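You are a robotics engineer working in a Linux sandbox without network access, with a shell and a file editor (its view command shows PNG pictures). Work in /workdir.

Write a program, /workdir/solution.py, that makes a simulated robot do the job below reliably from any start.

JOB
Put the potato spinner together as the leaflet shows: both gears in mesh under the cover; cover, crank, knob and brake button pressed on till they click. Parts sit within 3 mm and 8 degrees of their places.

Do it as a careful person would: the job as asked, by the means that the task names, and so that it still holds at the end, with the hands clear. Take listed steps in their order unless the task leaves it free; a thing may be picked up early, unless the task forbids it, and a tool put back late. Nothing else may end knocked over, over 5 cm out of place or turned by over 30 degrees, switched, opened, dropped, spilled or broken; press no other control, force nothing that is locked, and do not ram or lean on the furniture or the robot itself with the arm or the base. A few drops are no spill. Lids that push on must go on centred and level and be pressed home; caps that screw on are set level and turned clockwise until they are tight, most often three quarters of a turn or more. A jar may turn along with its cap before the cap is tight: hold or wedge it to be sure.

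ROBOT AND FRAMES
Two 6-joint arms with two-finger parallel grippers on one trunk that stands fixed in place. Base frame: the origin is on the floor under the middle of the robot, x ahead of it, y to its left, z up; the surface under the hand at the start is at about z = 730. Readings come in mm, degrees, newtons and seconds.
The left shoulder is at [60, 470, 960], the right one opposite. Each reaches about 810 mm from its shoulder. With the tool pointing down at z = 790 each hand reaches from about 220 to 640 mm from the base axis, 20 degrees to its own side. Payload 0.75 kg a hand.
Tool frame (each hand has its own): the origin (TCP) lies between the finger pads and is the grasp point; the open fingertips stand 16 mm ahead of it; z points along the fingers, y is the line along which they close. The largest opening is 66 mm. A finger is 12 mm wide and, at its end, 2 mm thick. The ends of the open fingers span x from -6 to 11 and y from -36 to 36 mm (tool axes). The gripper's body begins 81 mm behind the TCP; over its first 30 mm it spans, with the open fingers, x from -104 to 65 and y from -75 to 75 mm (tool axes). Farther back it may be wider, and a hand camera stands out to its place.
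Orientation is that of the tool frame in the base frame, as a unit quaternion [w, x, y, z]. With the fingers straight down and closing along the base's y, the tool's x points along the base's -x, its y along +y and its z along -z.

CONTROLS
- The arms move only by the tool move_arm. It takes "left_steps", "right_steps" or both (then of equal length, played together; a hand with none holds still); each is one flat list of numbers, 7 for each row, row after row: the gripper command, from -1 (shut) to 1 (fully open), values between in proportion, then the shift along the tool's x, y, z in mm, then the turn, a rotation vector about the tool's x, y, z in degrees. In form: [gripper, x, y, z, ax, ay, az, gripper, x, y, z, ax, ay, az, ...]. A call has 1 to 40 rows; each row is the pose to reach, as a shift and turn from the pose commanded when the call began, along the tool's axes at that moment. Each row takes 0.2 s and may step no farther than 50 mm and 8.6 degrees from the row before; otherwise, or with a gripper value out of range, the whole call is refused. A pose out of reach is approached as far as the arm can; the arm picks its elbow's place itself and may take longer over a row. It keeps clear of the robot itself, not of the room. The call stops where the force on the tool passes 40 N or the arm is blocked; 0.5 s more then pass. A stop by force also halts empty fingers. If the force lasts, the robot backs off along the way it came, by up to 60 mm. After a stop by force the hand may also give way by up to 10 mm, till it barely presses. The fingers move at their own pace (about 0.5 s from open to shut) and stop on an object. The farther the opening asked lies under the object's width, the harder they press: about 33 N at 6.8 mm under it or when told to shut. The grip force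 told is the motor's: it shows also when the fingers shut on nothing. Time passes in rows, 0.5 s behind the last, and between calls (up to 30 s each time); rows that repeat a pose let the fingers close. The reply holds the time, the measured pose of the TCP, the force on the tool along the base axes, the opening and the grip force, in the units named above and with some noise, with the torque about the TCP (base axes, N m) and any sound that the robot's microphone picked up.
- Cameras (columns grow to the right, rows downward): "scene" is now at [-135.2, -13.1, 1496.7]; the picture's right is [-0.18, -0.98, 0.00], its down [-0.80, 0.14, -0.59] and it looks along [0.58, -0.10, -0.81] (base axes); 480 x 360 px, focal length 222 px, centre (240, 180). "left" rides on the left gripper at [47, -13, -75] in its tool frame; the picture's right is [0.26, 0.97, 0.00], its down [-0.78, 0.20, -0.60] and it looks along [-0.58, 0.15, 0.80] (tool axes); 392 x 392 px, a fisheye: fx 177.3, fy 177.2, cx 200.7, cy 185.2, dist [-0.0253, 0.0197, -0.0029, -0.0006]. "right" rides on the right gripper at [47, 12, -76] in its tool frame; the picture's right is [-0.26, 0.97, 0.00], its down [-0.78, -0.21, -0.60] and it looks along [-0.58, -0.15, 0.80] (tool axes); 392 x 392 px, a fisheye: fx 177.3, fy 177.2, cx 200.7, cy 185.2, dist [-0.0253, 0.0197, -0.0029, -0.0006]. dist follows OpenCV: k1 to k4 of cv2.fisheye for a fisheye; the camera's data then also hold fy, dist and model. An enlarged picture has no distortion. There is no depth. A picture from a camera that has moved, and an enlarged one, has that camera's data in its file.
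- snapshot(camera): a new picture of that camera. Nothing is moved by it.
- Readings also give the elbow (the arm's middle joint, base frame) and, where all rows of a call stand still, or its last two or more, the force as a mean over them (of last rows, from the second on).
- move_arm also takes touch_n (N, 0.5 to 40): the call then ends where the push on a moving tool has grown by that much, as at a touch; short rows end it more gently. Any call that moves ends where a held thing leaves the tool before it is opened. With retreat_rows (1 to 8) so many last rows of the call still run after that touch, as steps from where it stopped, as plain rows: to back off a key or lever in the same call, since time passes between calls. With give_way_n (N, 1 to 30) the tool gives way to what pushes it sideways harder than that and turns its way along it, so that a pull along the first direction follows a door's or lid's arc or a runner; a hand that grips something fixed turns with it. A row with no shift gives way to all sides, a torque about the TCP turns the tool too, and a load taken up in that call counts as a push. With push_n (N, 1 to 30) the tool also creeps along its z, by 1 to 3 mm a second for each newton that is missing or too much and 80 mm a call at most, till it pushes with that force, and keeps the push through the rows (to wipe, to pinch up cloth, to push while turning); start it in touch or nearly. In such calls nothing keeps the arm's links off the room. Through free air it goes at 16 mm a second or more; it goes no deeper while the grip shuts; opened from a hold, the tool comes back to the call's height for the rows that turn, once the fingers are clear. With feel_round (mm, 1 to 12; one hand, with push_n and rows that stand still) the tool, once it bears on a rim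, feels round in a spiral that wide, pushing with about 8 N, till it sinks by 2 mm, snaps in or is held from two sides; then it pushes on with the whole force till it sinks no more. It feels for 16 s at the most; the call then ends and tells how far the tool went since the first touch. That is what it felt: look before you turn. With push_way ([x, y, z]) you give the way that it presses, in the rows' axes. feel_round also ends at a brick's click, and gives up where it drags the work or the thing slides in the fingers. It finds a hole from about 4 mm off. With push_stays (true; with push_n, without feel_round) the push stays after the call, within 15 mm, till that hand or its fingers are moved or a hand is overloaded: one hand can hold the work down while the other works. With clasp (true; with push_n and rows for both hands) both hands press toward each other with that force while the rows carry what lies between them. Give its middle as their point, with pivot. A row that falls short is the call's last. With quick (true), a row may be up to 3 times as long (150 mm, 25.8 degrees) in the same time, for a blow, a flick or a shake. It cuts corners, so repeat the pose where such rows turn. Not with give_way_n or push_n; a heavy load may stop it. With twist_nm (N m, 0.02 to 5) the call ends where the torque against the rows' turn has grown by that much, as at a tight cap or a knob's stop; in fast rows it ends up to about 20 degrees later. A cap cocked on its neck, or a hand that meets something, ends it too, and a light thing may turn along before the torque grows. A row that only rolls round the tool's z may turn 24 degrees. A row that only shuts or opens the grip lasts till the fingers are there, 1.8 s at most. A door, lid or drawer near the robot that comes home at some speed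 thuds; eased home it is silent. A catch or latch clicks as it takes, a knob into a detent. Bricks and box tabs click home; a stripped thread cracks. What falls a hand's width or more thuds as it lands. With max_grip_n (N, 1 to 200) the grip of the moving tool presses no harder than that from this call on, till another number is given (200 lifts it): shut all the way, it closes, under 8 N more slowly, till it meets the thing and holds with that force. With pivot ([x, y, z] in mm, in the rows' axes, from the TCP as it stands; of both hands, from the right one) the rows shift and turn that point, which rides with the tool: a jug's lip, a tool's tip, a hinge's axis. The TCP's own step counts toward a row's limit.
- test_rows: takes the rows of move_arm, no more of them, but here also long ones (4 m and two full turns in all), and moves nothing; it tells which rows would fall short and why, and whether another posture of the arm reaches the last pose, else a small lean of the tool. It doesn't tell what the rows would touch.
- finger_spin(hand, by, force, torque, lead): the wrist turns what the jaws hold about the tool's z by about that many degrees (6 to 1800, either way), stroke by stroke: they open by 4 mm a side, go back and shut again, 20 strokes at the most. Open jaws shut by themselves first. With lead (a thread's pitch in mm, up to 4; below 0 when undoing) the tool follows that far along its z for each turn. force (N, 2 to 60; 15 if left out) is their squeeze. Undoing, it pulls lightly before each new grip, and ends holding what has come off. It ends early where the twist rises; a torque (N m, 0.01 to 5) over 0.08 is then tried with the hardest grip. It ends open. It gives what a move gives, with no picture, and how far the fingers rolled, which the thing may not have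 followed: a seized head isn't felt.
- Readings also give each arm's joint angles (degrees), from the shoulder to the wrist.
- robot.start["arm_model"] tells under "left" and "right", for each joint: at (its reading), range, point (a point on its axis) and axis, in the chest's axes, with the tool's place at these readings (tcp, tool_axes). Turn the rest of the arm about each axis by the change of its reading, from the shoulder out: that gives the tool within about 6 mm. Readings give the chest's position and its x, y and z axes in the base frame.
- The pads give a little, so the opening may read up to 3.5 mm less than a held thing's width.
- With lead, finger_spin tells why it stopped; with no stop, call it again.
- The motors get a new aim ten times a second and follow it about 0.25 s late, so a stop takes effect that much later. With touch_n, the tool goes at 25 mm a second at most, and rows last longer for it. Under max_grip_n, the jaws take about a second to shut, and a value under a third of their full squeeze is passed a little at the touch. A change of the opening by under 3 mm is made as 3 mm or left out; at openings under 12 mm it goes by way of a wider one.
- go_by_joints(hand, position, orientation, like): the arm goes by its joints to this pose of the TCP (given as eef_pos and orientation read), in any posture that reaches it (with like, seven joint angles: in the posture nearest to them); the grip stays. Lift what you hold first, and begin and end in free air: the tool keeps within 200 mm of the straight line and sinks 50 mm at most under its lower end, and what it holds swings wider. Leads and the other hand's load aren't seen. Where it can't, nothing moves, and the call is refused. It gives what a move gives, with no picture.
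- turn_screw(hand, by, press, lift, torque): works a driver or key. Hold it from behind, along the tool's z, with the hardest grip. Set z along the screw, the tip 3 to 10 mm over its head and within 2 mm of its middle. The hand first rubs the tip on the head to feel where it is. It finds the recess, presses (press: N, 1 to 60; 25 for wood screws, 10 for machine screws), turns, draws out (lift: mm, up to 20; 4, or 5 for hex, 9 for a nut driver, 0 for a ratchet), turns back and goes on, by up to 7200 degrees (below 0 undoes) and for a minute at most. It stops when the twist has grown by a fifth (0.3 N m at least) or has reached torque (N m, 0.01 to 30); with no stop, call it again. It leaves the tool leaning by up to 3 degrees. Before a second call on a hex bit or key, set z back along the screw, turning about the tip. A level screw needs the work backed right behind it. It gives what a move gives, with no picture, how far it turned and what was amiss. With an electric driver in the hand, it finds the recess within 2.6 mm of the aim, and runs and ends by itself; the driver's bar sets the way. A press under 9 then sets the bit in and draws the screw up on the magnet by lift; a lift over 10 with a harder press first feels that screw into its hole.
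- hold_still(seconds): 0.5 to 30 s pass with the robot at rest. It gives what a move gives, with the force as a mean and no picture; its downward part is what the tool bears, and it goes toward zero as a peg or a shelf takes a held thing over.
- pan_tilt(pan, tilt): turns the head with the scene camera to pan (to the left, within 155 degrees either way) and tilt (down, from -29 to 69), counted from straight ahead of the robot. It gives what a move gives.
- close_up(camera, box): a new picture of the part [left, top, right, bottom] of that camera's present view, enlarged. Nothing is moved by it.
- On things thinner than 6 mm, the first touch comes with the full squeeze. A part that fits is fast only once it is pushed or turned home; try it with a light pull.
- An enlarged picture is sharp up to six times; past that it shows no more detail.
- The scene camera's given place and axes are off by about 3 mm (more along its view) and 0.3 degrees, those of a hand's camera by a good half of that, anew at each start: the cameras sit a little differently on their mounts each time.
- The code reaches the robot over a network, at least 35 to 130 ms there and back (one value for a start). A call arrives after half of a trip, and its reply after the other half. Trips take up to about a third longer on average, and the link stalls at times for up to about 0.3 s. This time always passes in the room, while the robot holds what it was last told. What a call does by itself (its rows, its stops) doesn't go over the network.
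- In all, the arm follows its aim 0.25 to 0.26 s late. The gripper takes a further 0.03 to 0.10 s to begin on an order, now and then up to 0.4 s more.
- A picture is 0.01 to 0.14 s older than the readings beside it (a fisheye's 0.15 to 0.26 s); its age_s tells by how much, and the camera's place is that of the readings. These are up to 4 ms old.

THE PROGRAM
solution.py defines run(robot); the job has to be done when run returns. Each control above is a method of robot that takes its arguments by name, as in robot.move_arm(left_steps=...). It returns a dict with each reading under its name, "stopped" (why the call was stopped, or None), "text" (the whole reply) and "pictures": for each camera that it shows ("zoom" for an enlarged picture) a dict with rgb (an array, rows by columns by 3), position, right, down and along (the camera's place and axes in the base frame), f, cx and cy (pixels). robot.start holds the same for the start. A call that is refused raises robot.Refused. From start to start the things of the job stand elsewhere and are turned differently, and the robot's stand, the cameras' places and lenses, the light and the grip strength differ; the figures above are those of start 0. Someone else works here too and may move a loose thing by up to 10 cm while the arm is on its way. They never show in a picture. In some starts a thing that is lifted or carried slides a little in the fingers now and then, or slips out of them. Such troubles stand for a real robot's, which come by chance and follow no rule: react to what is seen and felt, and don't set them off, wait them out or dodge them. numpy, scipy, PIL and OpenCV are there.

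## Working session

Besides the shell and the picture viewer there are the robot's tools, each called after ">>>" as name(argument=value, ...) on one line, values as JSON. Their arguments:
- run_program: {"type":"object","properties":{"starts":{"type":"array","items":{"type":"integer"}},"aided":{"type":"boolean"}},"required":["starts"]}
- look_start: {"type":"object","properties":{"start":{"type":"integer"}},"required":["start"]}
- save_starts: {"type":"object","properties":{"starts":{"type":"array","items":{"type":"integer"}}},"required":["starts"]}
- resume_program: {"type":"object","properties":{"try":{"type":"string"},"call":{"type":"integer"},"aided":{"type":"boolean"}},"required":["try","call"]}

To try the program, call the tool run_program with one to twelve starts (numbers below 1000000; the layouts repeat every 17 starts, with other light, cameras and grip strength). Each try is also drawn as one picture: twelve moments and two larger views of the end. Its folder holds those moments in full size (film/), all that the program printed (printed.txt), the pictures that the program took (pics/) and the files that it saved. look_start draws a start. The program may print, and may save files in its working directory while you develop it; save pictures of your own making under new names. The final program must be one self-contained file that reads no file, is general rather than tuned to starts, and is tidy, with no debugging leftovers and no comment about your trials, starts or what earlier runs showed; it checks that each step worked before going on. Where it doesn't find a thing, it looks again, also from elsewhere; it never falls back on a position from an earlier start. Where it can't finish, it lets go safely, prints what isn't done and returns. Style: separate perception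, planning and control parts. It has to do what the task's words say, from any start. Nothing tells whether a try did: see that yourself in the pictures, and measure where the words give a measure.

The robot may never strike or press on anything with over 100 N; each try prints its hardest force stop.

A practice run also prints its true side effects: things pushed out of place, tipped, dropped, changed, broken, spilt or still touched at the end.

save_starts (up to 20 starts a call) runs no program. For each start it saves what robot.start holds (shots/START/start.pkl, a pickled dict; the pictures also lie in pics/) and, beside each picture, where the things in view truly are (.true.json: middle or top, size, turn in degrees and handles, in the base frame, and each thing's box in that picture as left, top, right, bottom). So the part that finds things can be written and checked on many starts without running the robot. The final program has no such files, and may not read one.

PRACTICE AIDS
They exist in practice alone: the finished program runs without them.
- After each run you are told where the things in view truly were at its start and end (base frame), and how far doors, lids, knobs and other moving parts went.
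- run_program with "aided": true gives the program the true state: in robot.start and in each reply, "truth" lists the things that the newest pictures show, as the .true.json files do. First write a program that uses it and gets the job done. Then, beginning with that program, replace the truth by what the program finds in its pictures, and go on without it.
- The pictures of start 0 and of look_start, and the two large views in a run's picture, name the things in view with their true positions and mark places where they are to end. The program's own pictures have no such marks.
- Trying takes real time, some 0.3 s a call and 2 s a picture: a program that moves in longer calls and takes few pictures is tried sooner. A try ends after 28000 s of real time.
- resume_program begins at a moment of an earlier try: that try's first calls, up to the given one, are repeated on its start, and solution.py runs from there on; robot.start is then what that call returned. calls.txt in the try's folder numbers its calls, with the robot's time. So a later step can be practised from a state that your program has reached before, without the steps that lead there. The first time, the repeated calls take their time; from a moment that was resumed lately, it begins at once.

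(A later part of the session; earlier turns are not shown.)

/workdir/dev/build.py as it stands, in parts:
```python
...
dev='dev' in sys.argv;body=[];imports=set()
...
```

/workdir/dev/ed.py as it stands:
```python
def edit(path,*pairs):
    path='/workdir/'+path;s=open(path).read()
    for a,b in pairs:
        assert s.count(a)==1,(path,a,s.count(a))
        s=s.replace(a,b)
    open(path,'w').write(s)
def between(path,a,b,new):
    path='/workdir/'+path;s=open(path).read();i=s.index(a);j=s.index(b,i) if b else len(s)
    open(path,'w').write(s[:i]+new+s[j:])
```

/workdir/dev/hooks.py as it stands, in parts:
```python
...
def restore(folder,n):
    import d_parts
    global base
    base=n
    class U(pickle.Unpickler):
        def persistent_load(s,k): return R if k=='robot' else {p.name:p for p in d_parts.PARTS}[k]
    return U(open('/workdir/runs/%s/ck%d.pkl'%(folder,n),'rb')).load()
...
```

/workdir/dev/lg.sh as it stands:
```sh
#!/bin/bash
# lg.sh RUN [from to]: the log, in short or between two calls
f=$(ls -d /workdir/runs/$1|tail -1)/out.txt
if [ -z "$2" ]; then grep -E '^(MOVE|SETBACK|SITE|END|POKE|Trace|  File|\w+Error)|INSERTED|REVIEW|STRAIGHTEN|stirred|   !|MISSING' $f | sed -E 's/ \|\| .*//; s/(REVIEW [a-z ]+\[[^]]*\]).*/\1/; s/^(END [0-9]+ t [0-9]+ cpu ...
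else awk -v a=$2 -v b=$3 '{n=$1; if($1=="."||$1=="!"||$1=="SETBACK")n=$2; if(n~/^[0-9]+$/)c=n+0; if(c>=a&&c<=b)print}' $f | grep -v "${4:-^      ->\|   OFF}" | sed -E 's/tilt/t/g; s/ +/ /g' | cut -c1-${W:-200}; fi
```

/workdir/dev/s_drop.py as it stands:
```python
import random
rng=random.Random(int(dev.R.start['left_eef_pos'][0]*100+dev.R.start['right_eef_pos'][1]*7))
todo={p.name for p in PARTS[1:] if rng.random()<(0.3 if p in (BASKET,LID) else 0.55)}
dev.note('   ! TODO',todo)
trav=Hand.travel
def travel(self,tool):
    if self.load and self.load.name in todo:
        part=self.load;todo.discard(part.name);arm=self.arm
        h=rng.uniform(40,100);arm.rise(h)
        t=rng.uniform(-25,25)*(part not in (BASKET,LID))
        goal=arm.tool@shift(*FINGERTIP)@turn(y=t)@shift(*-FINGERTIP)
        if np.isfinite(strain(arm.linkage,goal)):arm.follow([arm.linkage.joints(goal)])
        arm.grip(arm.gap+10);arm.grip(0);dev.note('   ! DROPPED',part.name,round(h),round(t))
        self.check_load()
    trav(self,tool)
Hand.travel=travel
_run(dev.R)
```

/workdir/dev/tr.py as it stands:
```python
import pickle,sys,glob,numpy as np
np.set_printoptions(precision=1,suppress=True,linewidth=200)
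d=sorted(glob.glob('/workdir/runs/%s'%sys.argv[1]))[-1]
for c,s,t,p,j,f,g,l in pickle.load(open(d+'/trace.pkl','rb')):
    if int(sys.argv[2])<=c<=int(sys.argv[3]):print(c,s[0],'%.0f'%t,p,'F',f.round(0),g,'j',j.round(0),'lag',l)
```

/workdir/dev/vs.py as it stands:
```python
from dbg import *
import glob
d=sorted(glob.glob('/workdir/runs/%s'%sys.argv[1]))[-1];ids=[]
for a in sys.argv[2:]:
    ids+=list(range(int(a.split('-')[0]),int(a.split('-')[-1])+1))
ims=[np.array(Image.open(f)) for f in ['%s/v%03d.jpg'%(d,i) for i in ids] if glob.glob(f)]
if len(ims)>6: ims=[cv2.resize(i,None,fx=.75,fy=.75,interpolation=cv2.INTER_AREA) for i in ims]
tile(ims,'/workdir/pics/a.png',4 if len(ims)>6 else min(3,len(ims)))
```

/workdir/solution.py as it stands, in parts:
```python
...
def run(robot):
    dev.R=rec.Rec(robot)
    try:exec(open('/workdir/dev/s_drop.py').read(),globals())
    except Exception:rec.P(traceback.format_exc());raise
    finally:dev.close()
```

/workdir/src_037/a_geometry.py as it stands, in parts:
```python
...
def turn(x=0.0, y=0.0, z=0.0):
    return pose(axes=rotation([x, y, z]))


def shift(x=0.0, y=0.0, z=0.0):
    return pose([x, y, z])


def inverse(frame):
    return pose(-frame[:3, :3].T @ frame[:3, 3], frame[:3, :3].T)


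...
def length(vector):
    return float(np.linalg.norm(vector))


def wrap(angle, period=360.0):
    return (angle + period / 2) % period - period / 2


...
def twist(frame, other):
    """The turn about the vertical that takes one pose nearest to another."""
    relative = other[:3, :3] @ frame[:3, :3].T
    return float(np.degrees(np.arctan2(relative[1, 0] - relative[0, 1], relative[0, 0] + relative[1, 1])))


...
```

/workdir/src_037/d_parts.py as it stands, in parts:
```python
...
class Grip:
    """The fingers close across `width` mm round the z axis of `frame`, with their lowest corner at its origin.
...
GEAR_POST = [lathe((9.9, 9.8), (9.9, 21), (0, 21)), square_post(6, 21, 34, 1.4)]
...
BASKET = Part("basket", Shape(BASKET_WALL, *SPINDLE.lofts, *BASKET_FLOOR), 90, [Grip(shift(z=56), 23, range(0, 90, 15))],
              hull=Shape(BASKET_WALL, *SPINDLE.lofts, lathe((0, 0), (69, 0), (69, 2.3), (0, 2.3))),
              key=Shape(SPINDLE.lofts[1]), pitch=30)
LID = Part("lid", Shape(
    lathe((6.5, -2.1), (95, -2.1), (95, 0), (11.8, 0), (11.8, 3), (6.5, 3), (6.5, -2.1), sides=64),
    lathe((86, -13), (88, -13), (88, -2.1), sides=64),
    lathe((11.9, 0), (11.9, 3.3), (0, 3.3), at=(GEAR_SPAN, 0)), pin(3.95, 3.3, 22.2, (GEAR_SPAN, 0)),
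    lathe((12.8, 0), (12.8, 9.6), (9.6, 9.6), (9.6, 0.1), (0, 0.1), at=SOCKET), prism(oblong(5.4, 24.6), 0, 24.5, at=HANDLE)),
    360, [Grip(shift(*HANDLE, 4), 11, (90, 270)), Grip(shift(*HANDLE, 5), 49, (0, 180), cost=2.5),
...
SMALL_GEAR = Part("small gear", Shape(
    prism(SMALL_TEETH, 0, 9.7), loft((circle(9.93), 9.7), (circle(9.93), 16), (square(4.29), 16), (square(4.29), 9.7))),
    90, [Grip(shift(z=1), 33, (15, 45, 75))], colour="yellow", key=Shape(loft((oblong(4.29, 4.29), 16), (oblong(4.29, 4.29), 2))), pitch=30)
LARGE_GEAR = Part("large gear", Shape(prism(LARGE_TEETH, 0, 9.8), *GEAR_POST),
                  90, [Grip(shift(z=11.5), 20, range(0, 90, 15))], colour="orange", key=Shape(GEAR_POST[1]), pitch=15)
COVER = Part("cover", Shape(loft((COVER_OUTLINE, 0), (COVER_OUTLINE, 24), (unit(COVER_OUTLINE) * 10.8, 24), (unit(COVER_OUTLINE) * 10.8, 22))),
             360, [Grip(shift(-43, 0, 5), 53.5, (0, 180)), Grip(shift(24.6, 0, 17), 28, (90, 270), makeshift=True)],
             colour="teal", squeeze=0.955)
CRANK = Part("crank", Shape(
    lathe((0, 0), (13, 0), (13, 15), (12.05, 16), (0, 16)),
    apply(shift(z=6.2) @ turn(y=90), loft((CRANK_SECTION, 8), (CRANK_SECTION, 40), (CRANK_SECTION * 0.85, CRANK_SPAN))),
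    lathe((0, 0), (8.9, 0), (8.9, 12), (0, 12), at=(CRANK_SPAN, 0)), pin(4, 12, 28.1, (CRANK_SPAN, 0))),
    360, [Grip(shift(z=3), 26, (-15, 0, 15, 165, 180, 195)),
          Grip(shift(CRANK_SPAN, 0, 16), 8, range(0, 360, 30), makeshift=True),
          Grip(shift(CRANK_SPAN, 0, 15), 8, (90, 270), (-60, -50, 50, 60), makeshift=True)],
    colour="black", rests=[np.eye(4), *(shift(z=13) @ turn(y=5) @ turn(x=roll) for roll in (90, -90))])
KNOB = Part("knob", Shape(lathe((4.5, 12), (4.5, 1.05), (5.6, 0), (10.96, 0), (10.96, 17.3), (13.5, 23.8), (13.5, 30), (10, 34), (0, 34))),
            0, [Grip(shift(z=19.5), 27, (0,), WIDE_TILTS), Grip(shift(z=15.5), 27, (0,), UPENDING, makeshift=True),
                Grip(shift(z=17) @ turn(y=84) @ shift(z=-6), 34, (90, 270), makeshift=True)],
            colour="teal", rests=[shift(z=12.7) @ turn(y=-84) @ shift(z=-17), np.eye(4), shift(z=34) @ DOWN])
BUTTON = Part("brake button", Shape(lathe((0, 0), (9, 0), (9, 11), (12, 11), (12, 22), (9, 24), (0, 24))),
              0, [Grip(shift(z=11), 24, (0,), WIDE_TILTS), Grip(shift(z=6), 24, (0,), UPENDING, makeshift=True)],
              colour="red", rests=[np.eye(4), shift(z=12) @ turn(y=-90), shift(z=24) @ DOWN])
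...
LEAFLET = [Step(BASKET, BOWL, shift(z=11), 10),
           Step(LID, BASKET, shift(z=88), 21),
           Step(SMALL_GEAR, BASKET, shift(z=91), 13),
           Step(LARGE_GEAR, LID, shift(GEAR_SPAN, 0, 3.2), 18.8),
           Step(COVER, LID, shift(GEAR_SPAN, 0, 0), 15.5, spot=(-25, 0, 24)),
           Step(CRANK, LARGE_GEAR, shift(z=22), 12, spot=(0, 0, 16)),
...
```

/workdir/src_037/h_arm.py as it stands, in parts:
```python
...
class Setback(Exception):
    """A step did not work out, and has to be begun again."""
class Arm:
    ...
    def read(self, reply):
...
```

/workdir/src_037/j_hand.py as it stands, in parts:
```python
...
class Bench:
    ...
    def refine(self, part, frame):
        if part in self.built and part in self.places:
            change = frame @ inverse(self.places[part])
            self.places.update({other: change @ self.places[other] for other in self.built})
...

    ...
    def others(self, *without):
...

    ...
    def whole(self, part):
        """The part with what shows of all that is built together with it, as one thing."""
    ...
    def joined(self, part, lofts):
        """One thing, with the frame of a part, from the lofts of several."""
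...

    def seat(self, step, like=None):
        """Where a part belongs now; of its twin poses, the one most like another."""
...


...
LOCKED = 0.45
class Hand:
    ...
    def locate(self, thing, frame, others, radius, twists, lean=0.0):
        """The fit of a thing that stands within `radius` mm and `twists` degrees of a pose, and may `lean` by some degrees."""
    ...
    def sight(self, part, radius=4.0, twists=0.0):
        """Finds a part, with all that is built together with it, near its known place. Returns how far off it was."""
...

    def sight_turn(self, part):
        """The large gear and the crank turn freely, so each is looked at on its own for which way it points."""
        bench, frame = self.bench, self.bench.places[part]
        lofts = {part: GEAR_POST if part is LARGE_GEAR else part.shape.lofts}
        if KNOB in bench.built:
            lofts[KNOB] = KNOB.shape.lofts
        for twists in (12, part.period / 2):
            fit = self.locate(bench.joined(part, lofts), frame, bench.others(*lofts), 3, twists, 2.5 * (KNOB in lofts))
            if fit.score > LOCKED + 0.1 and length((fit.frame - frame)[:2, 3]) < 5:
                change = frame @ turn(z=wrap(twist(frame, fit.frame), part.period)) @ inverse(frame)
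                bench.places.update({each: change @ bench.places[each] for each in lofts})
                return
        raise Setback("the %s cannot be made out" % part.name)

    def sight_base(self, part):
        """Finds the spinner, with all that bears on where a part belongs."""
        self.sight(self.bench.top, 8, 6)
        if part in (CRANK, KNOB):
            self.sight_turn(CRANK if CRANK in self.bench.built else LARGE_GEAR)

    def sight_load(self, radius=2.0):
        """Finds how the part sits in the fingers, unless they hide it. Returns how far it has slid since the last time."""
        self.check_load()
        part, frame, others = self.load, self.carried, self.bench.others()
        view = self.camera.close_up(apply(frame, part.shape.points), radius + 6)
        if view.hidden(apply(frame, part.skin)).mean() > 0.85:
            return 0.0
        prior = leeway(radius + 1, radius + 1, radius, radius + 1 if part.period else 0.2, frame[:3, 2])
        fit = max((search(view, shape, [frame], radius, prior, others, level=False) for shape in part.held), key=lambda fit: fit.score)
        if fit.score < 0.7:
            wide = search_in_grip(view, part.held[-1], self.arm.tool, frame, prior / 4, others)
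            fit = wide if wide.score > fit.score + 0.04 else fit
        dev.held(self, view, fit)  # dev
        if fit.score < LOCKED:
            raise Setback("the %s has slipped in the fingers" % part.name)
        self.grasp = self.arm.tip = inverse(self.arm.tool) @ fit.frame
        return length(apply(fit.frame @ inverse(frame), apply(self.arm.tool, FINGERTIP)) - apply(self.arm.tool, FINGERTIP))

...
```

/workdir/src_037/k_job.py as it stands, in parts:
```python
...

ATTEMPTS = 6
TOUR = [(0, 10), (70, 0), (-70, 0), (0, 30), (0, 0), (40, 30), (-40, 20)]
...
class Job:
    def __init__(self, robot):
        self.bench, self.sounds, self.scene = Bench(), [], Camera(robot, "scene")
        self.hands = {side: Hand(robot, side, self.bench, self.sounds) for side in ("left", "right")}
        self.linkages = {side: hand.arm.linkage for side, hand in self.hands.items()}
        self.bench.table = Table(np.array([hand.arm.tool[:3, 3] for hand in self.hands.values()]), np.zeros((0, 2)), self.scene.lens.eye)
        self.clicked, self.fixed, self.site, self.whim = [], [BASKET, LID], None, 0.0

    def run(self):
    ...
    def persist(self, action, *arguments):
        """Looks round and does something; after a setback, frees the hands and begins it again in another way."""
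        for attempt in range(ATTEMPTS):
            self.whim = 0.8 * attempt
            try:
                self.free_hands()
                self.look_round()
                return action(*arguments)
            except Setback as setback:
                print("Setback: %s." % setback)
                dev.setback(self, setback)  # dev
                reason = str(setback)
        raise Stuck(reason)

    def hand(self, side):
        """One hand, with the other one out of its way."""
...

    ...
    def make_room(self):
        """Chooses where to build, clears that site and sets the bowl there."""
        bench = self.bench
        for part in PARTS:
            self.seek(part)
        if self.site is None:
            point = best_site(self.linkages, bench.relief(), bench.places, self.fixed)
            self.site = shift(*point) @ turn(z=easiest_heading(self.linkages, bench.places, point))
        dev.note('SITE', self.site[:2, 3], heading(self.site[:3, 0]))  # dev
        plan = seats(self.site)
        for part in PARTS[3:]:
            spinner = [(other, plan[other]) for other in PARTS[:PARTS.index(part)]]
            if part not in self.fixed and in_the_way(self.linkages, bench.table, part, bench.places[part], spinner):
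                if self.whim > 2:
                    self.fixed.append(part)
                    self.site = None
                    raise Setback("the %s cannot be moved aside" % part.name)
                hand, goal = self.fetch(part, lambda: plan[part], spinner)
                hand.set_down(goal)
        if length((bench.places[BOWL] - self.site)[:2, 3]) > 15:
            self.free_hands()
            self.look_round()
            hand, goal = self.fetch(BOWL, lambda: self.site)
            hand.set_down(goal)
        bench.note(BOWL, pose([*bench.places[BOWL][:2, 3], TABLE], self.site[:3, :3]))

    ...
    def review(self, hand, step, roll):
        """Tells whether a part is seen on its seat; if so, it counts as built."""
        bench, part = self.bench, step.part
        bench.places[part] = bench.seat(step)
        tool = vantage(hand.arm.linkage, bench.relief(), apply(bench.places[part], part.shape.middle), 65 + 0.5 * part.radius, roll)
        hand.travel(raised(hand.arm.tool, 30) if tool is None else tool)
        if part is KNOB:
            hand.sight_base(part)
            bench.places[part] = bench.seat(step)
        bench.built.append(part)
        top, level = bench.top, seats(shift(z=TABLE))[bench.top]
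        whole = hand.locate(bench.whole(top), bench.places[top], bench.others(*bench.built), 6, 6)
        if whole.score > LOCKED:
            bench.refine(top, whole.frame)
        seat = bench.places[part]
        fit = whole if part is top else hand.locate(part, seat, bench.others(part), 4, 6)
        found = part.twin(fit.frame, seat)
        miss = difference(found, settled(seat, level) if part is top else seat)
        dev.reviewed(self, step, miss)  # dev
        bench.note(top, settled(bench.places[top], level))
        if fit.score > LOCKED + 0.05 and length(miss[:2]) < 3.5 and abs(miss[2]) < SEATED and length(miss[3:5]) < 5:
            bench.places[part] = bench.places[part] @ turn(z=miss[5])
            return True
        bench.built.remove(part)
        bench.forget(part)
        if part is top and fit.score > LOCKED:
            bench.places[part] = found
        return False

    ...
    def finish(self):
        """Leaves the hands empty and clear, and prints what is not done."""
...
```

```bash
cd /workdir/dev; cat ed.py; cat > e2.py <<'E'
from ed import *
between('../src/j_hand.py','    def sight_turn(self, part):','    def sight_load(self','''    def sight_turn(self, part):
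        """Looks at a part that turns freely on its seat for which way it points. Tells whether it was made out."""
        bench, frame = self.bench, self.bench.places[part]
        lofts = {part: {BASKET: BASKET.key.lofts, LARGE_GEAR: GEAR_POST}.get(part, part.shape.lofts)}
        if part is CRANK and KNOB in bench.built:
            lofts[KNOB] = KNOB.shape.lofts
        for twists in (12, 180) if part is CRANK else (12,) if part is COVER else (45,):
            fit = self.locate(bench.joined(part, lofts), frame, bench.others(*lofts), 3, twists, 2.5 * (KNOB in lofts))
            if fit.score > LOCKED + 0.1 and length((fit.frame - frame)[:2, 3]) < 5:
                change = frame @ turn(z=wrap(twist(frame, fit.frame), part.period)) @ inverse(frame)
                bench.places.update({each: change @ bench.places[each] for each in lofts})
                return True
        return False

    def sight_base(self, part):
        """Finds the spinner, with all that bears on where a part belongs."""
        built = self.bench.built
        self.sight(self.bench.top, 8, 6)
        if part is SMALL_GEAR:
            self.sight_turn(BASKET)
        if part in (CRANK, KNOB, BUTTON):
            self.sight_turn(COVER)
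        if part in (CRANK, KNOB) and not self.sight_turn(CRANK if CRANK in built else LARGE_GEAR):
            raise Setback("the seat of the %s cannot be made out" % part.name)

''')
edit('../src/k_job.py',
('''        if part is KNOB:
            hand.sight_base(part)
            bench.places[part] = bench.seat(step)
''',''),
('''            bench.refine(top, whole.frame)
''','''            bench.refine(top, whole.frame)
        if part is KNOB:
            hand.sight_turn(CRANK)
'''),
('''                if self.whim > 2:
''','''                self.shifts.append(part)
                if self.shifts.count(part) > 4:
'''),
('''        self.clicked, self.fixed, self.site, self.whim = [], [BASKET, LID], None, 0.0
''','''        self.clicked, self.fixed, self.shifts, self.site, self.whim = [], [BASKET, LID], [], None, 0.0
'''),
('ATTEMPTS = 6','ATTEMPTS = 8'),
("self.whim = 0.8 * attempt","self.whim = 0.8 * min(attempt, 5)"))
edit('../src/d_parts.py',
('''(-60, -50, 50, 60), makeshift=True)],''','''(-60, -50, 50, 60), makeshift=True),
          *(Grip(shift(z=8) @ turn(x=roll) @ shift(z=-8), 16, (0, 180), makeshift=True) for roll in (90, -90))],'''))
E
python e2.py; grep -n 'whim' ../src/k_job.py; grep checkpoint ../runs/038_start132/out.txt; grep checkpoint ../runs/038_start127/out.txt
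```

```text
def edit(path,*pairs):
    path='/workdir/'+path;s=open(path).read()
    for a,b in pairs:
        assert s.count(a)==1,(path,a,s.count(a))
        s=s.replace(a,b)
    open(path,'w').write(s)
def between(path,a,b,new):
    path='/workdir/'+path;s=open(path).read();i=s.index(a);j=s.index(b,i) if b else len(s)
    open(path,'w').write(s[:i]+new+s[j:])
21:        self.clicked, self.fixed, self.site, self.whim = [], [BASKET, LID], None, 0.0
36:            self.whim = 0.8 * attempt
107:            tool = vantage(hand.arm.linkage, self.bench.relief(), (x, y, TABLE), 190, roll=30 * self.whim)
147:            move = next_move(self.linkages, part, bench.places[part], goal(), bench.relief(part), self.whim, later)
174:                if self.whim > 2:
195:            if self.review(hand, step, roll=wrap(110 * self.whim, 240)):
198:        elif self.whim > 1 and step.part in bench.places and bench.places[step.part][2, 3] < TABLE + 50 and step.part.colour:
== checkpoint 335 basket []
== checkpoint 458 lid []
== checkpoint 877 small gear []
== checkpoint 952 large gear []
== checkpoint 1105 cover ['cover']
== checkpoint 384 basket []
== checkpoint 509 lid []
== checkpoint 578 small gear []
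== checkpoint 665 large gear []
== checkpoint 798 cover ['cover']
== checkpoint 950 crank ['cover', 'crank']
== checkpoint 1055 knob ['cover', 'crank', 'knob']
== checkpoint 1886 brake button ['cover', 'crank', 'knob', 'brake button']Traceback (most recent call last):
  File "/workdir/dev/e2.py", line 2, in <module>
    between('../src/j_hand.py','    def sight_turn(self, part):','    def sight_load(self','''    def sight_turn(self, part):
    ~~~~~~~^^^^^^^^^^^^^^^^^^^^^^^^^^^^^^^^^^^^^^^^^^^^^^^^^^^^^^^^^^^^^^^^^^^^^^^^^^^^^^^^^^^^^^^^^^^^^^^^^^^^^^^^^^^^^^^^^^
            """Looks at a part that turns freely on its seat for which way it points. Tells whether it was made out."""
            ^^^^^^^^^^^^^^^^^^^^^^^^^^^^^^^^^^^^^^^^^^^^^^^^^^^^^^^^^^^^^^^^^^^^^^^^^^^^^^^^^^^^^^^^^^^^^^^^^^^^^^^^^^^
    ...<22 lines>...
    
    
    ''')
    ^^^^
  File "/workdir/dev/ed.py", line 8, in between
    path='/workdir/'+path;s=open(path).read();i=s.index(a);j=s.index(b,i) if b else len(s)
                            ~~~~^^^^^^
FileNotFoundError: [Errno 2] No such file or directory: '/workdir/../src/j_hand.py'
```

```bash
cd /workdir/dev; sed -i "s#'\.\./src#'src#; s/count(part) > 4/count(part) > 3/" e2.py; python e2.py; cat > s_b.py <<'E'
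job=dev.restore('038_start132',458);job.shifts=[]
job.persist(job.fit,LEAFLET[2])
job.finish()
E
cd ..; python dev/build.py dev dev/s_b.py
```

```text
(no output)
```

>>> resume_program(try="038_start132", call=458, aided=true)

```text
start 132: the program ran to its end; ended at 756 s after 140 calls; force stops 0; side effects: none; picture: runs/039_start132/film.png
truly, at the start (base frame, mm): spinner bowl middle [572.0, -8.0, 777.0], turned -83.0 degrees; spinner basket middle [555.0, 221.0, 782.0], turned -102.0 degrees; spinner lid middle [577.0, -226.0, 749.0], turned 93.0 degrees; small gear middle [420.0, 16.0, 738.0], turned 101.0 degrees; large gear middle [378.0, 100.0, 747.0], turned -89.0 degrees; gear cover middle [367.0, 256.0, 742.0], turned 18.0 degrees; spinner crank middle [382.0, -116.0, 744.0], turned 78.0 degrees; crank knob middle [379.0, -286.0, 743.0], turned 174.0 degrees; brake button middle [395.0, -357.0, 742.0], turned -48.0 degrees; yellow silk gerbera middle [435.0, -512.0, 759.0], turned 106.0 degrees; yellow silk gerbera middle [545.0, -512.0, 759.0], turned 106.0 degrees
truly, at the end (base frame, mm): spinner bowl middle [433.0, 17.0, 777.0], turned -97.0 degrees; spinner basket middle [433.0, 17.0, 793.0], turned -120.0 degrees; spinner lid middle [434.0, 17.0, 835.0], turned 91.0 degrees; small gear middle [433.0, 16.0, 840.0], turned -30.0 degrees; large gear middle [416.0, -208.0, 747.0], turned -47.0 degrees; gear cover middle [367.0, 256.0, 742.0], turned 18.0 degrees; spinner crank middle [409.0, -128.0, 741.0], turned 99.0 degrees; crank knob middle [379.0, -286.0, 743.0], turned 174.0 degrees; brake button middle [395.0, -357.0, 742.0], turned -48.0 degrees; yellow silk gerbera middle [435.0, -512.0, 759.0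], turned 106.0 degrees; yellow silk gerbera middle [380.0, -572.0, 759.0], turned -74.0 degrees; wooden flower rest middle [490.0, -542.0, 746.0], turned -90.0 degrees; yellow silk gerbera middle [490.0, -572.0, 759.0], turned -74.0 degrees; yellow silk gerbera middle [545.0, -512.0, 759.0], turned 106.0 degrees; yellow silk gerbera middle [600.0, -572.0, 759.0], turned -74.0 degrees
Setback: the small gear has slipped in the fingers.
Not done: the large gear is not on; the cover is not on; the crank is not on; the knob is not on; the brake button is not on.
```

```bash
cd /workdir; dev/lg.sh 039_start132 458 600 | grep -v '^ \. ' | cut -c1-170
```

```text
461 LOOK v1 t 592 cpu 1
462 scene recognise crank v2 score 0.55 n 182 share 1.00 [ 408.6 -147. 729.5] t [-0.1 0.1] yaw 100.8
462 scene recognise crank v3 score 0.84 n 141 share 1.00 [ 399. -147.9 741.8] t [56.6 8.8] yaw 98.9
462 scene recognise crank v4 score 0.65 n 160 share 1.00 [ 413.8 -145. 741.6] t [-55.9 -12.7] yaw 102.8
MOVE small gear left final w33 1.3 [341.9 163.9 748.1] t [ 2.6 -9.6] yaw 105.3 > [432.9 19.6 850.1] t [ 2.9 -9.5] yaw 106.7
465 l sight lid v5 score 0.74 n 411 share 0.89 [436.3 17.6 825.8] t [-0.3 0.4] yaw 90.7 d [ 3.3 -1.7 -3.2 -0.4 -0.3 -1. ]
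466 l sight basket v6 score 0.75 n 213 share 1.00 [435.6 15.1 738.1] t [0.2 1. ] yaw 60.2 d [ -1.4 -1.8 0. -0.4 0.3 -30.4]
 key [0.84 0.22 0.27]
468 l sight small gear v7 score 0.81 n 717 share 1.00 [340.4 160.9 731.5] t [-0. 0.1] yaw -179.4 d [-1.6 -2.6 1.5 -0.1 -0. 0.3]
475 l sight small gear v8 score 0.78 n 1049 share 1.00 [340.5 161.2 730.7] t [-0. 0.1] yaw -179.4 d [ 0. 0.4 -0.7 0.1 0. -0. ]
 down [ 0.1 -0.4 -0.4 -0.4 -0.3 0.4] [-4. 4. 3.]
 gap 32.0
490 l held small gear v9 score 0.76 n 466 [339.1 159.4 755.8] t [0.5 0.8] yaw -89.4 d [-1.3 0.1 -0.1 -0.4 0.6 0.2] gap 32.0
492 l held small gear v10 score 0.38 n 910 [442.2 20.4 892.3] t [0.5 3.3] yaw -120.5 d [ 0. -4.6 0. -3.4 0.6 -2.2] gap 31.5
SETBACK 492 the small gear has slipped in the fingers || bowl [433, 17] y-97 t0 z730 | basket [433, 17] y-120 t1 z740 | lid [433, 18] y91 t0 z816 | small gear [439, 19] y
523 LOOK v11 t 668 cpu 7
524 scene recognise crank v12 score 0.56 n 182 share 1.00 [ 408.3 -146.9 729.7] t [-0.1 0.1] yaw 100.7
524 scene recognise crank v13 score 0.84 n 141 share 1.00 [ 399. -147.9 741.8] t [56.6 8.9] yaw 98.9
524 scene recognise crank v14 score 0.65 n 160 share 1.00 [ 413.9 -145. 741.5] t [-55.9 -12.5] yaw 102.6
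MOVE small gear left final w33 1.7 [342.8 158.2 748.7] t [ 7.1 -7. ] yaw 135.4 > [436. 18.2 847.2] t [ 2.6 -9.6] yaw 105.2
527 l sight lid v15 score 0.73 n 408 share 0.89 [436. 17.7 825.9] t [-0.6 0.5] yaw 90.5 d [-0.2 0. -0.2 -0.1 -0.3 -0.1]
528 l sight basket v16 score 0.72 n 217 share 1.00 [435.2 15.2 737.7] t [0.3 1. ] yaw 60.1 d [-1.8 -1.7 -0.4 -0.3 1.1 0.1]
 key [0.85 0.25 0.22]
530 l sight small gear v17 score 0.80 n 721 share 1.00 [342.7 152.6 730.9] t [-0.1 0. ] yaw -78.9 d [-0.4 -5.2 0.3 0. -0. 10.6]
MOVE small gear left final w33 1.9 [342.3 152.9 749. ] t [ 8.3 -5.6] yaw 146.1 > [435.6 18.4 847.2] t [ 2.6 -9.6] yaw 105.1
532 l sight lid v18 score 0.72 n 396 share 0.84 [435.9 18. 826.4] t [-0.5 0.3] yaw 90.6 d [0.1 0. 0.2 0.2 0.1 0.1]
533 l sight basket v19 score 0.73 n 241 share 1.00 [435.1 15.6 738.5] t [0.3 1. ] yaw 60.1 d [-1.7 -1.7 -0.1 -0.5 1. -0.1]
 key [0.86 0.23 0.21]
535 l sight small gear v20 score 0.81 n 733 share 1.00 [343. 152.1 731.2] t [-0.1 0.1] yaw -79.0 d [ 0.3 -0.5 0.3 -0.1 -0. -0. ]
542 l sight small gear v21 score 0.79 n 1056 share 1.00 [342.4 153.1 730.3] t [-0. 0.] yaw -78.9 d [-0.6 1. -0.9 0.1 0.1 0.1]
 down [ 0.6 -0. 0.1 -0.5 -0.1 -0.2] [-4. 5. 3.]
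 gap 32.0
558 l held small gear v22 score 0.77 n 464 [342.7 150.9 755.8] t [-0.3 0.7] yaw -78.2 d [-0.5 -0.6 0.4 0. -0. 0.4] gap 32.0
560 l held small gear v23 score 0.75 n 461 [436.6 22. 892.7] t [ 0.1 -0. ] yaw -119.7 d [ 0.6 0.1 -0.7 0.1 0.1 -0.1] gap 32.0
568 l sight lid v24 score 0.74 n 283 share 0.56 [435.6 18.8 826.7] t [-0.3 0.5] yaw 90.3 d [-0.1 0.7 0.1 -0.2 0.1 -0.2]
569 l held small gear v25 score 0.75 n 464 [435.5 18.1 853.7] t [-0.4 0.5] yaw -119.6 d [-0. 0.1 -0.2 -0.1 -0.1 0. ] gap 32.0
581 l held small gear v26 score 0.77 n 461 [436.5 17.7 832.5] t [-0.2 0.3] yaw -120.0 d [-0.3 0.2 0.1 0.1 0. -0. ] gap 32.0
 INSERTED small gear [ 1. -1.2 2.7 -0.3 -0.2 0.2]
591 l sight lid v27 score 0.76 n 499 share 0.93 [435.2 17.5 826.7] t [-0.4 0.2] yaw 91.0 d [-0.4 -1.4 -0.2 0.3 -0.1 0.7]
 key [0.85 0.28 0.28]
592 l sight small gear v28 score 0.80 n 1006 share 1.00 [435. 18.4 833.4] t [0. 0.1] yaw 60.3 d [-0.1 0.9 3.7 -0.4 0.1 -0.3]
 REVIEW small gear [-0.1 0.9 3.7 -0.4 0.1 -0.3] bowl [433, 17] y-97 t0 z730 | basket [433, 17] y-120 t1 z740 | lid [434, 17] y91 t0 z816 | small gear [433, 16] y-30 t0 z8
END 598 t 756 cpu 14 MB 259 bowl [433, 17] y-97 t0 z730 | basket [433, 17] y-120 t1 z740 | lid [434, 17] y91 t0 z816 | small gear [433, 16] y-30 t0 z832 | large gear [416
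```

```bash
cd /workdir/dev; python vs.py 039_start132 6 9 10; grep 'SETBACK' ../runs/039_start132/out.txt | cut -c1-330; python tr.py 039_start132 486 496
```

```text
SETBACK 492 the small gear has slipped in the fingers || bowl [433, 17] y-97 t0 z730 | basket [433, 17] y-120 t1 z740 | lid [433, 18] y91 t0 z816 | small gear [439, 19] y-18 t4 z891 | large gear [416, -208] y-47 t0 z730 | cover [367, 256] y18 t0 z730 | crank [409, -128] y99 t90 z725 | knob [379, -286] y174 t84 z727 | brake butto
486 l 624 [341.  160.9 751.7] F [ 0.  1. -5.] 32.0 j [-46.  31. 112.  -8.  29.  41.] lag [-0.1 -1.   0.1  0.4 -0.3 -0.3]
487 l 625 [341.4 159.5 757.9] F [ 3. -3. -5.] 32.0 j [-47.  30. 112.  -8.  30.  40.] lag [-0.2 -1.   0.3  0.4 -0.1 -0.1]
488 l 626 [340.8 159.1 769.7] F [ 4. -4. -4.] 32.0 j [-47.  28. 112.  -8.  31.  40.] lag [-0.2 -0.8  0.4  0.4  0.2 -0.2]
489 l 627 [338.8 159.9 774.6] F [ 4. -5. -5.] 32.0 j [-47.  27. 112.  -8.  33.  40.] lag [ 0.3 -0.9  0.7  0.6 -0.  -0.4]
491 l 631 [441.9  25.3 911.2] F [-11.  12.  -2.] 31.5 j [-48.  50.  40.  -6.  85.  60.] lag [-0.6 -0.2  0.2  0.4 -0.3  0.3]
493 l 633 [442.8  23.8 913.9] F [ 1. -1. -0.] 31.5 j [-48.  50.  39.  -5.  85.  60.] lag [-0.4 -1.3  1.2  0.1 -0.6  0.3]
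494 l 634 [443.3  22.9 913.9] F [ 12. -13.   1.] 31.5 j [-48.  50.  39.  -5.  85.  60.] lag [-0.4 -1.8  1.3  0.2 -0.5  0.2]
495 l 634 [442.1  23.7 916.2] F [-1.  2. -3.] 31.5 j [-48.  50.  39.  -5.  86.  60.] lag [-0.4 -2.1  1.7  0.3 -1.2  0.2]
496 l 635 [442.5  23.9 916.4] F [ 1. -1. -4.] 31.5 j [-48.  50.  38.  -5.  86.  60.] lag [-0.4 -2.6  1.8  0.1 -1.3  0.2]
```

View /workdir/pics/a.png

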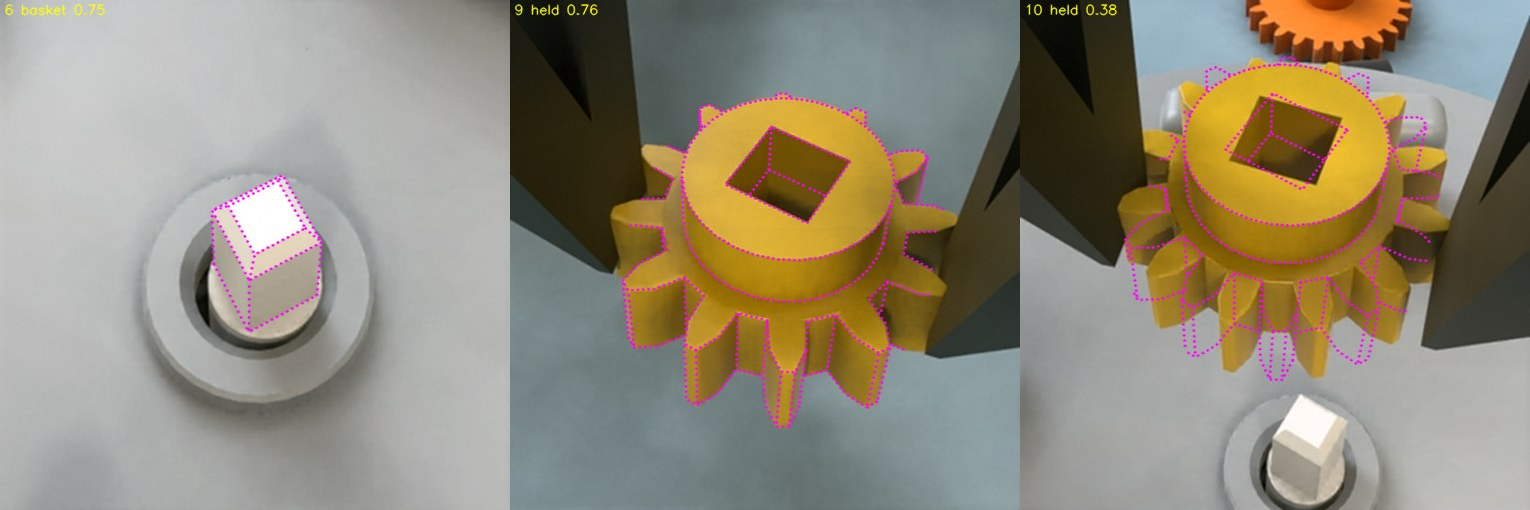

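```bash
cd /workdir/dev; cat > s_b.py <<'E'
job=dev.restore('038_start132',1105);job.shifts=[]
for step in LEAFLET[5:]:
    job.persist(job.fit,step);job.persist(job.click)
job.persist(job.straighten)
job.finish()
E
cd ..; python dev/build.py dev dev/s_b.py
```

```text
(no output)
```

>>> resume_program(try="038_start132", call=1105, aided=true)

```text
start 132: the program ran to its end; ended at 1938 s after 459 calls; force stops 0; side effects: none; picture: runs/040_start132/film.png
truly, at the start (base frame, mm): spinner bowl middle [572.0, -8.0, 777.0], turned -83.0 degrees; spinner basket middle [555.0, 221.0, 782.0], turned -102.0 degrees; spinner lid middle [577.0, -226.0, 749.0], turned 93.0 degrees; small gear middle [420.0, 16.0, 738.0], turned 101.0 degrees; large gear middle [378.0, 100.0, 747.0], turned -89.0 degrees; gear cover middle [367.0, 256.0, 742.0], turned 18.0 degrees; spinner crank middle [382.0, -116.0, 744.0], turned 78.0 degrees; crank knob middle [379.0, -286.0, 743.0], turned 174.0 degrees; brake button middle [395.0, -357.0, 742.0], turned -48.0 degrees; yellow silk gerbera middle [435.0, -512.0, 759.0], turned 106.0 degrees; yellow silk gerbera middle [545.0, -512.0, 759.0], turned 106.0 degrees
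truly, at the end (base frame, mm): spinner bowl middle [431.0, 20.0, 777.0], turned -98.0 degrees; spinner basket middle [431.0, 20.0, 793.0], turned -106.0 degrees; spinner lid middle [431.0, 21.0, 835.0], turned 88.0 degrees; small gear middle [431.0, 20.0, 840.0], turned -10.0 degrees; large gear middle [434.0, 67.0, 850.0], turned -91.0 degrees; gear cover middle [387.0, 225.0, 742.0], turned 22.0 degrees; spinner crank middle [434.0, 89.0, 867.0], turned 89.0 degrees; crank knob middle [435.0, 115.0, 881.0], turned -103.0 degrees; brake button middle [493.0, 6.0, 840.0], turned 71.0 degrees; yellow silk gerbera middle [435.0, -512.0, 759.0], turned 106.0 degrees; yellow silk gerbera middle [380.0, -572.0, 759.0], turned -74.0 degrees; wooden flower rest middle [490.0, -542.0, 746.0], turned -90.0 degrees; yellow silk gerbera middle [490.0, -572.0, 759.0], turned -74.0 degrees; yellow silk gerbera middle [545.0, -512.0, 759.0], turned 106.0 degrees; yellow silk gerbera middle [600.0, -572.0, 759.0], turned -74.0 degrees; marble foot middle [500.0, -785.0, 745.0], turned 0.0 degrees
The spinner is together.
```

```bash
cd /workdir; dev/lg.sh 040_start132; grep -E 'sight (cover|crank|lid)' runs/040_start132/out.txt | sed -E 's/tilt/t/g; s/ +/ /g' | cut -c1-130 | tail -26
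```

```text
MOVE crank right stop w16 18.6 [ 407.1 -148.2 752.8] t [-2.3 14.7] yaw -81.1 > [ 500. -198.4 752.8] t [14.3 -3.8] yaw 165.0
MOVE crank right stop w8 13.4 [ 541.7 -231.3 746.4] t [ 5.9 36.6] yaw 70.8 > [ 512.5 -185. 761. ] t [43.9 -0. ] yaw 180.0
MOVE crank right final w26 3.0 [ 521. -234.4 750.6] t [ 7.3 27.7] yaw -104.7 > [435.3 59.3 874.8] t [ 6.2 28. ] yaw -102.4
 stirred [ 1.1 -2. -2.7 0.3 0.3 0.3] [-6. -7. 2.]
 INSERTED crank [-0.2 2.9 2.5 -0.1 -0.2 -0.3]
 REVIEW crank [-0.7 -1.5 3.2 0.2 -0.4 1. ]
POKE crank left 0.12797148481036713
 ! 1314 l [438. 66. 889.] F [-0. 0. 23.] heard: snap
MOVE knob right final w27 5.0 [ 396.4 -287. 752.5] t [-32.6 2.7] yaw 175.6 > [426.6 106.4 902.4] t [ 4.5 43.7] yaw -95.8
 INSERTED knob [ 0.3 2.7 -1.5 -0.8 -0.2 -0.1]
 REVIEW knob [-0.6 -0. 1.2 -2. -0.7 0. ]
POKE knob left 0.010641075098638503
POKE knob left 0.045307307514313055
 ! 1456 l [430. 115. 915.] F [-1. 1. 6.] heard: snap
MOVE brake button right final w24 2.3 [ 394.2 -351.8 759.5] t [ 7.8 -27.7] yaw 105.1 > [492.4 4.9 857.6] t [20.4 20.1] yaw -135.5
 INSERTED brake button [ 1.2 1.8 -1.5 -0.3 0.3 -0. ]
 ! 1523 r [488. 6. 857.] F [2. 1. 1.] heard: snap
 REVIEW brake button [ 0.8 0.3 -1.4 0.7 -0.2 -0. ]
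STRAIGHTEN left 10.3 lid [431, 21] y88 t0 z816 | crank [430, 89] y97 t4 z851
STRAIGHTEN left 1.7 lid [431, 21] y88 t0 z816 | crank [434, 89] y89 t4 z851
END 1564 t 1938 cpu 42
1290 r sight crank v24 score 0.76 n 518 share 1.00 [430.8 68.3 855.9] t [0. 0.] yaw 99.1 d [-0.7 -1.5 3.2 0.2 -0.4 1. ]
1295 l sight lid v26 score 0.55 n 699 share 0.86 [434. 22.9 828.1] t [0.3 0.5] yaw 89.4 d [ 3.1 -0.7 -0.9 -0.5 0.3 -0. ]
1296 l sight cover v27 score 0.23 n 246 share 0.55 [439.3 68.2 827.5] t [-0.5 0.9] yaw 100.6 d [ 4.7 -0.5 -0.3 0.1 -0.3 10.6]
1297 l sight crank v28 score 0.75 n 515 share 1.00 [433.6 69.3 856. ] t [ 0.1 -0. ] yaw 99.2 d [-1.1 0.5 3. -0.3 -0.4 0.1]
1330 r sight lid v30 score 0.68 n 175 share 1.00 [431.9 22. 828.8] t [-0.3 0.6] yaw 89.3 d [-2.1 -0.8 -0.2 -0.6 -0.3 -0.1]
1331 r sight cover v31 score 0.77 n 15 share 0.47 [416.2 59. 828.9] t [-0.6 1.2] yaw 93.3 d [-16.3 -9. 0.5 -0.1 0.1 3.4]
1332 r sight crank v32 score 0.79 n 114 share 1.00 [432.2 67.7 853.6] t [-0.2 -0.1] yaw 99.0 d [-0.2 -0.4 0.1 -0.1 -0.2 0. ]
1368 r sight lid v37 score 0.63 n 253 share 0.98 [431. 21.3 829.1] t [-0.1 0.7] yaw 89.0 d [-0.9 -0.9 0.2 -0.2 0.1 -0.2]
1397 r sight lid v40 score 0.59 n 290 share 1.00 [430.1 21.8 830.3] t [0.1 2.5] yaw 88.4 d [-0.8 0.3 1.2 -1.8 0.2 -0.6]
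1398 r sight crank v41 score 0.64 n 434 share 1.00 [430.1 66.5 857.9] t [0.3 3.9] yaw 97.7 d [-1.4 -2. 4.4 -2.2 -0. -0.5]
1404 l sight lid v44 score 0.55 n 371 share 0.79 [434.9 20.4 827.6] t [-0.3 1.3] yaw 89.0 d [ 4.8 -1.3 -1.4 -1.3 -0.3 0.6]
1405 l sight cover v45 score 0.26 n 198 share 0.41 [439.9 69.1 824.9] t [-1.6 1.3] yaw 98.0 d [ 4.1 2.9 -1.7 0.3 -0.6 8.3]
1406 l sight crank v46 score 0.78 n 697 share 1.00 [433. 68.8 857.2] t [0. 4.2] yaw 97.5 d [-2.7 2.1 5.4 -3.6 0.1 -0.9]
1431 l sight lid v47 score 0.51 n 379 share 0.79 [433.2 20.5 827.8] t [-0.2 0.8] yaw 89.4 d [-1.9 -0. -1.2 -0.8 -0.2 0.3]
1432 l sight cover v48 score 0.25 n 260 share 0.53 [440. 69.6 828.2] t [-0.5 1.2] yaw 100.9 d [ 6.2 3.3 1. 0.1 0.2 10.8]
1433 l sight crank v49 score 0.70 n 665 share 1.00 [433.5 68. 857.3] t [-2. 3.8] yaw 98.4 d [-0.3 1.5 4.8 -3.8 -2. 0.6]
1467 r sight lid v51 score 0.57 n 348 share 0.92 [428.1 19.6 831.1] t [0.8 0.6] yaw 88.5 d [-5.2 -0.9 2.1 -0.6 0.8 -0.9]
1468 r sight cover v52 score 0.53 n 72 share 0.73 [419.2 69.1 832. ] t [1.1 0.8] yaw 94.0 d [-10.1 3.7 1.5 0.4 0.7 4.7]
1505 r sight lid v57 score 0.58 n 328 share 0.72 [428.1 19.8 831.9] t [ 0.4 -1.5] yaw 88.3 d [-0. 0.2 0.9 2.2 -0.4 -0.3]
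1532 r sight lid v60 score 0.54 n 438 share 0.90 [428.4 21.1 831.3] t [ 0.7 -0.6] yaw 87.7 d [ 0.4 1.5 -0.4 -0.9 0.3 -0.7]
1540 l sight lid v64 score 0.58 n 364 share 1.00 [433.2 21.8 829.1] t [-1.2 2.4] yaw 87.4 d [ 4.7 0.7 0.1 -2.3 -1.2 -0.3]
1541 l sight cover v65 score 0.26 n 181 share 0.78 [441.6 71.7 826.1] t [-2.3 2.3] yaw 97.3 d [ 6.7 3.9 -1.1 0.2 -0.4 9.3]
1542 l sight crank v66 score 0.81 n 496 share 1.00 [434.8 68. 855.8] t [-0.2 3.7] yaw 97.8 d [ 0.4 -0.7 3.4 -2.2 0.8 1.4]
1560 l sight lid v67 score 0.58 n 382 share 1.00 [432.8 21.4 830.8] t [-0.9 3.1] yaw 87.4 d [ 0.1 -0.7 1.8 -0.9 0.3 0. ]
1561 l sight cover v68 score 0.19 n 180 share 0.83 [424.1 71. 828.1] t [-1. 3.5] yaw 85.8 d [-10.4 3.5 -0.1 0.1 0. -2.2]
1562 l sight crank v69 score 0.82 n 495 share 1.00 [435.1 67.7 855.6] t [0.9 2.9] yaw 89.2 d [ 0.9 -1. 2.2 -2.1 0.6 1.8]
```

```bash
cd /workdir; grep -B22 -A1 'held thing left' runs/030_start12/out.txt | grep -v '^      ->\|^      \. ' | sed -E 's/tilt/t/g; s/ +/ /g' | cut -c1-330 | tail -7; for r in 037_start116 037_start118 038_start134 037_start114 037_start125; do grep -B1 'SETBACK.*not where' runs/$r/out.txt | sed -E 's/tilt/t/g; s/ +/ /g' | cut -c1-140; done
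```

```text
 gap 54.5
565 l held cover v87 score 0.65 n 246 [347.4 216.4 734. ] t [ 4.2 -0.9] yaw -134.4 d [ 1.2 3. -17.9 1.1 5. -0.9] gap 51.7
567 l held cover v88 score 0.65 n 269 [336.2 -13. 892.5] t [ 0.1 -0.2] yaw 161.1 d [-1.3 -0.5 -1. -0.3 0. -0.1] gap 51.7
575 l sight lid v89 score 0.67 n 229 share 0.36 [380.7 -32.9 828.6] t [0.8 0. ] yaw 161.1 d [ 0. 0.1 0.1 -0.1 0.5 0.1]
576 l held cover v90 score 0.66 n 282 [337.8 -18.4 855.7] t [-0.8 0. ] yaw 160.8 d [ 0.3 0.2 0.2 0. -0.5 0.2] gap 51.5
 ! 581 l [371. -27. 886.] F [-1. 2. 2.] stopped in row 2 (left hand): the held thing left the tool; the commanded pose is now the measured one
582 l held cover v91 score 0.76 n 91 [335.8 -14.9 833.1] t [ 2.3 -3.2] yaw 161.4 d [ -2.6 3.4 -10.3 3.2 2.7 0.2] gap 3.6
30 l sight bowl v26 score 0.28 n 704 share 0.87 [559.1 78. 730. ] t [-0.4 0.1] yaw 0.0 d [ 1.1 0.2 -0. -0.1 -0.4 0. ]
SETBACK 30 the bowl is not where it was || bowl [586, 142] y-129 t0 z730 | basket [591, 338] y-160 t0 z730 | lid [593, -210] y-100 t0 z730 |
33 l sight bowl v32 score 0.19 n 736 share 0.95 [525.1 160.3 729.2] t [0.3 0.3] yaw 7.5 d [-14.4 11.8 -0.8 -0.3 0.3 -0. ]
SETBACK 33 the bowl is not where it was || bowl [508, 77] y168 t0 z730 | basket [571, 362] y-88 t0 z730 | lid [552, -106] y-76 t0 z730 | sma
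31 l sight bowl v26 score 0.23 n 748 share 0.90 [486. 61.4 728.5] t [0.5 0.2] yaw -0.0 d [-7. 12. -1.5 -0.2 0.5 -0. ]
SETBACK 31 the bowl is not where it was || bowl [510, 143] y110 t0 z730 | basket [520, 350] y-180 t0 z730 | lid [536, -234] y13 t0 z730 | sm
333 l sight small gear v67 score 0.14 n 1046 share 1.00 [243.3 86.4 731.7] t [-0.2 0.2] yaw 15.7 d [-9.9 -3.7 0.2 -0.1 0.1 1.2]
SETBACK 333 the small gear is not where it was || bowl [373, -35] y-91 t0 z730 | basket [374, -35] y69 t0 z740 | lid [375, -34] y160 t0 z816
524 l sight cover v106 score 0.19 n 311 share 0.82 [303.5 256.8 728.7] t [ 0. -0.2] yaw -75.5 d [-15.1 2.7 -1.2 0.1 0.2 -2.7]
SETBACK 524 the cover is not where it was || bowl [354, -24] y-107 t0 z730 | basket [353, -23] y-101 t0 z741 | lid [354, -23] y78 t0 z816 | 
```

```bash
cd /workdir; python - <<'E'
s=open('dev/s_drop.py').read()
s=s.replace("(0.3 if p in (BASKET,LID) else 0.55)","{CRANK:1,COVER:0.7,BUTTON:0.5,KNOB:0.3,LID:0.3}.get(p,0.1)")
s=s.replace("rng.uniform(-25,25)*(part not in (BASKET,LID))","rng.uniform(-1,1)*{CRANK:30,COVER:30,BUTTON:25,KNOB:20}.get(part,3)")
open('dev/s_drop.py','w').write(s)
E
python dev/build.py dev dev/s_drop.py
```

```text
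(no output)
```

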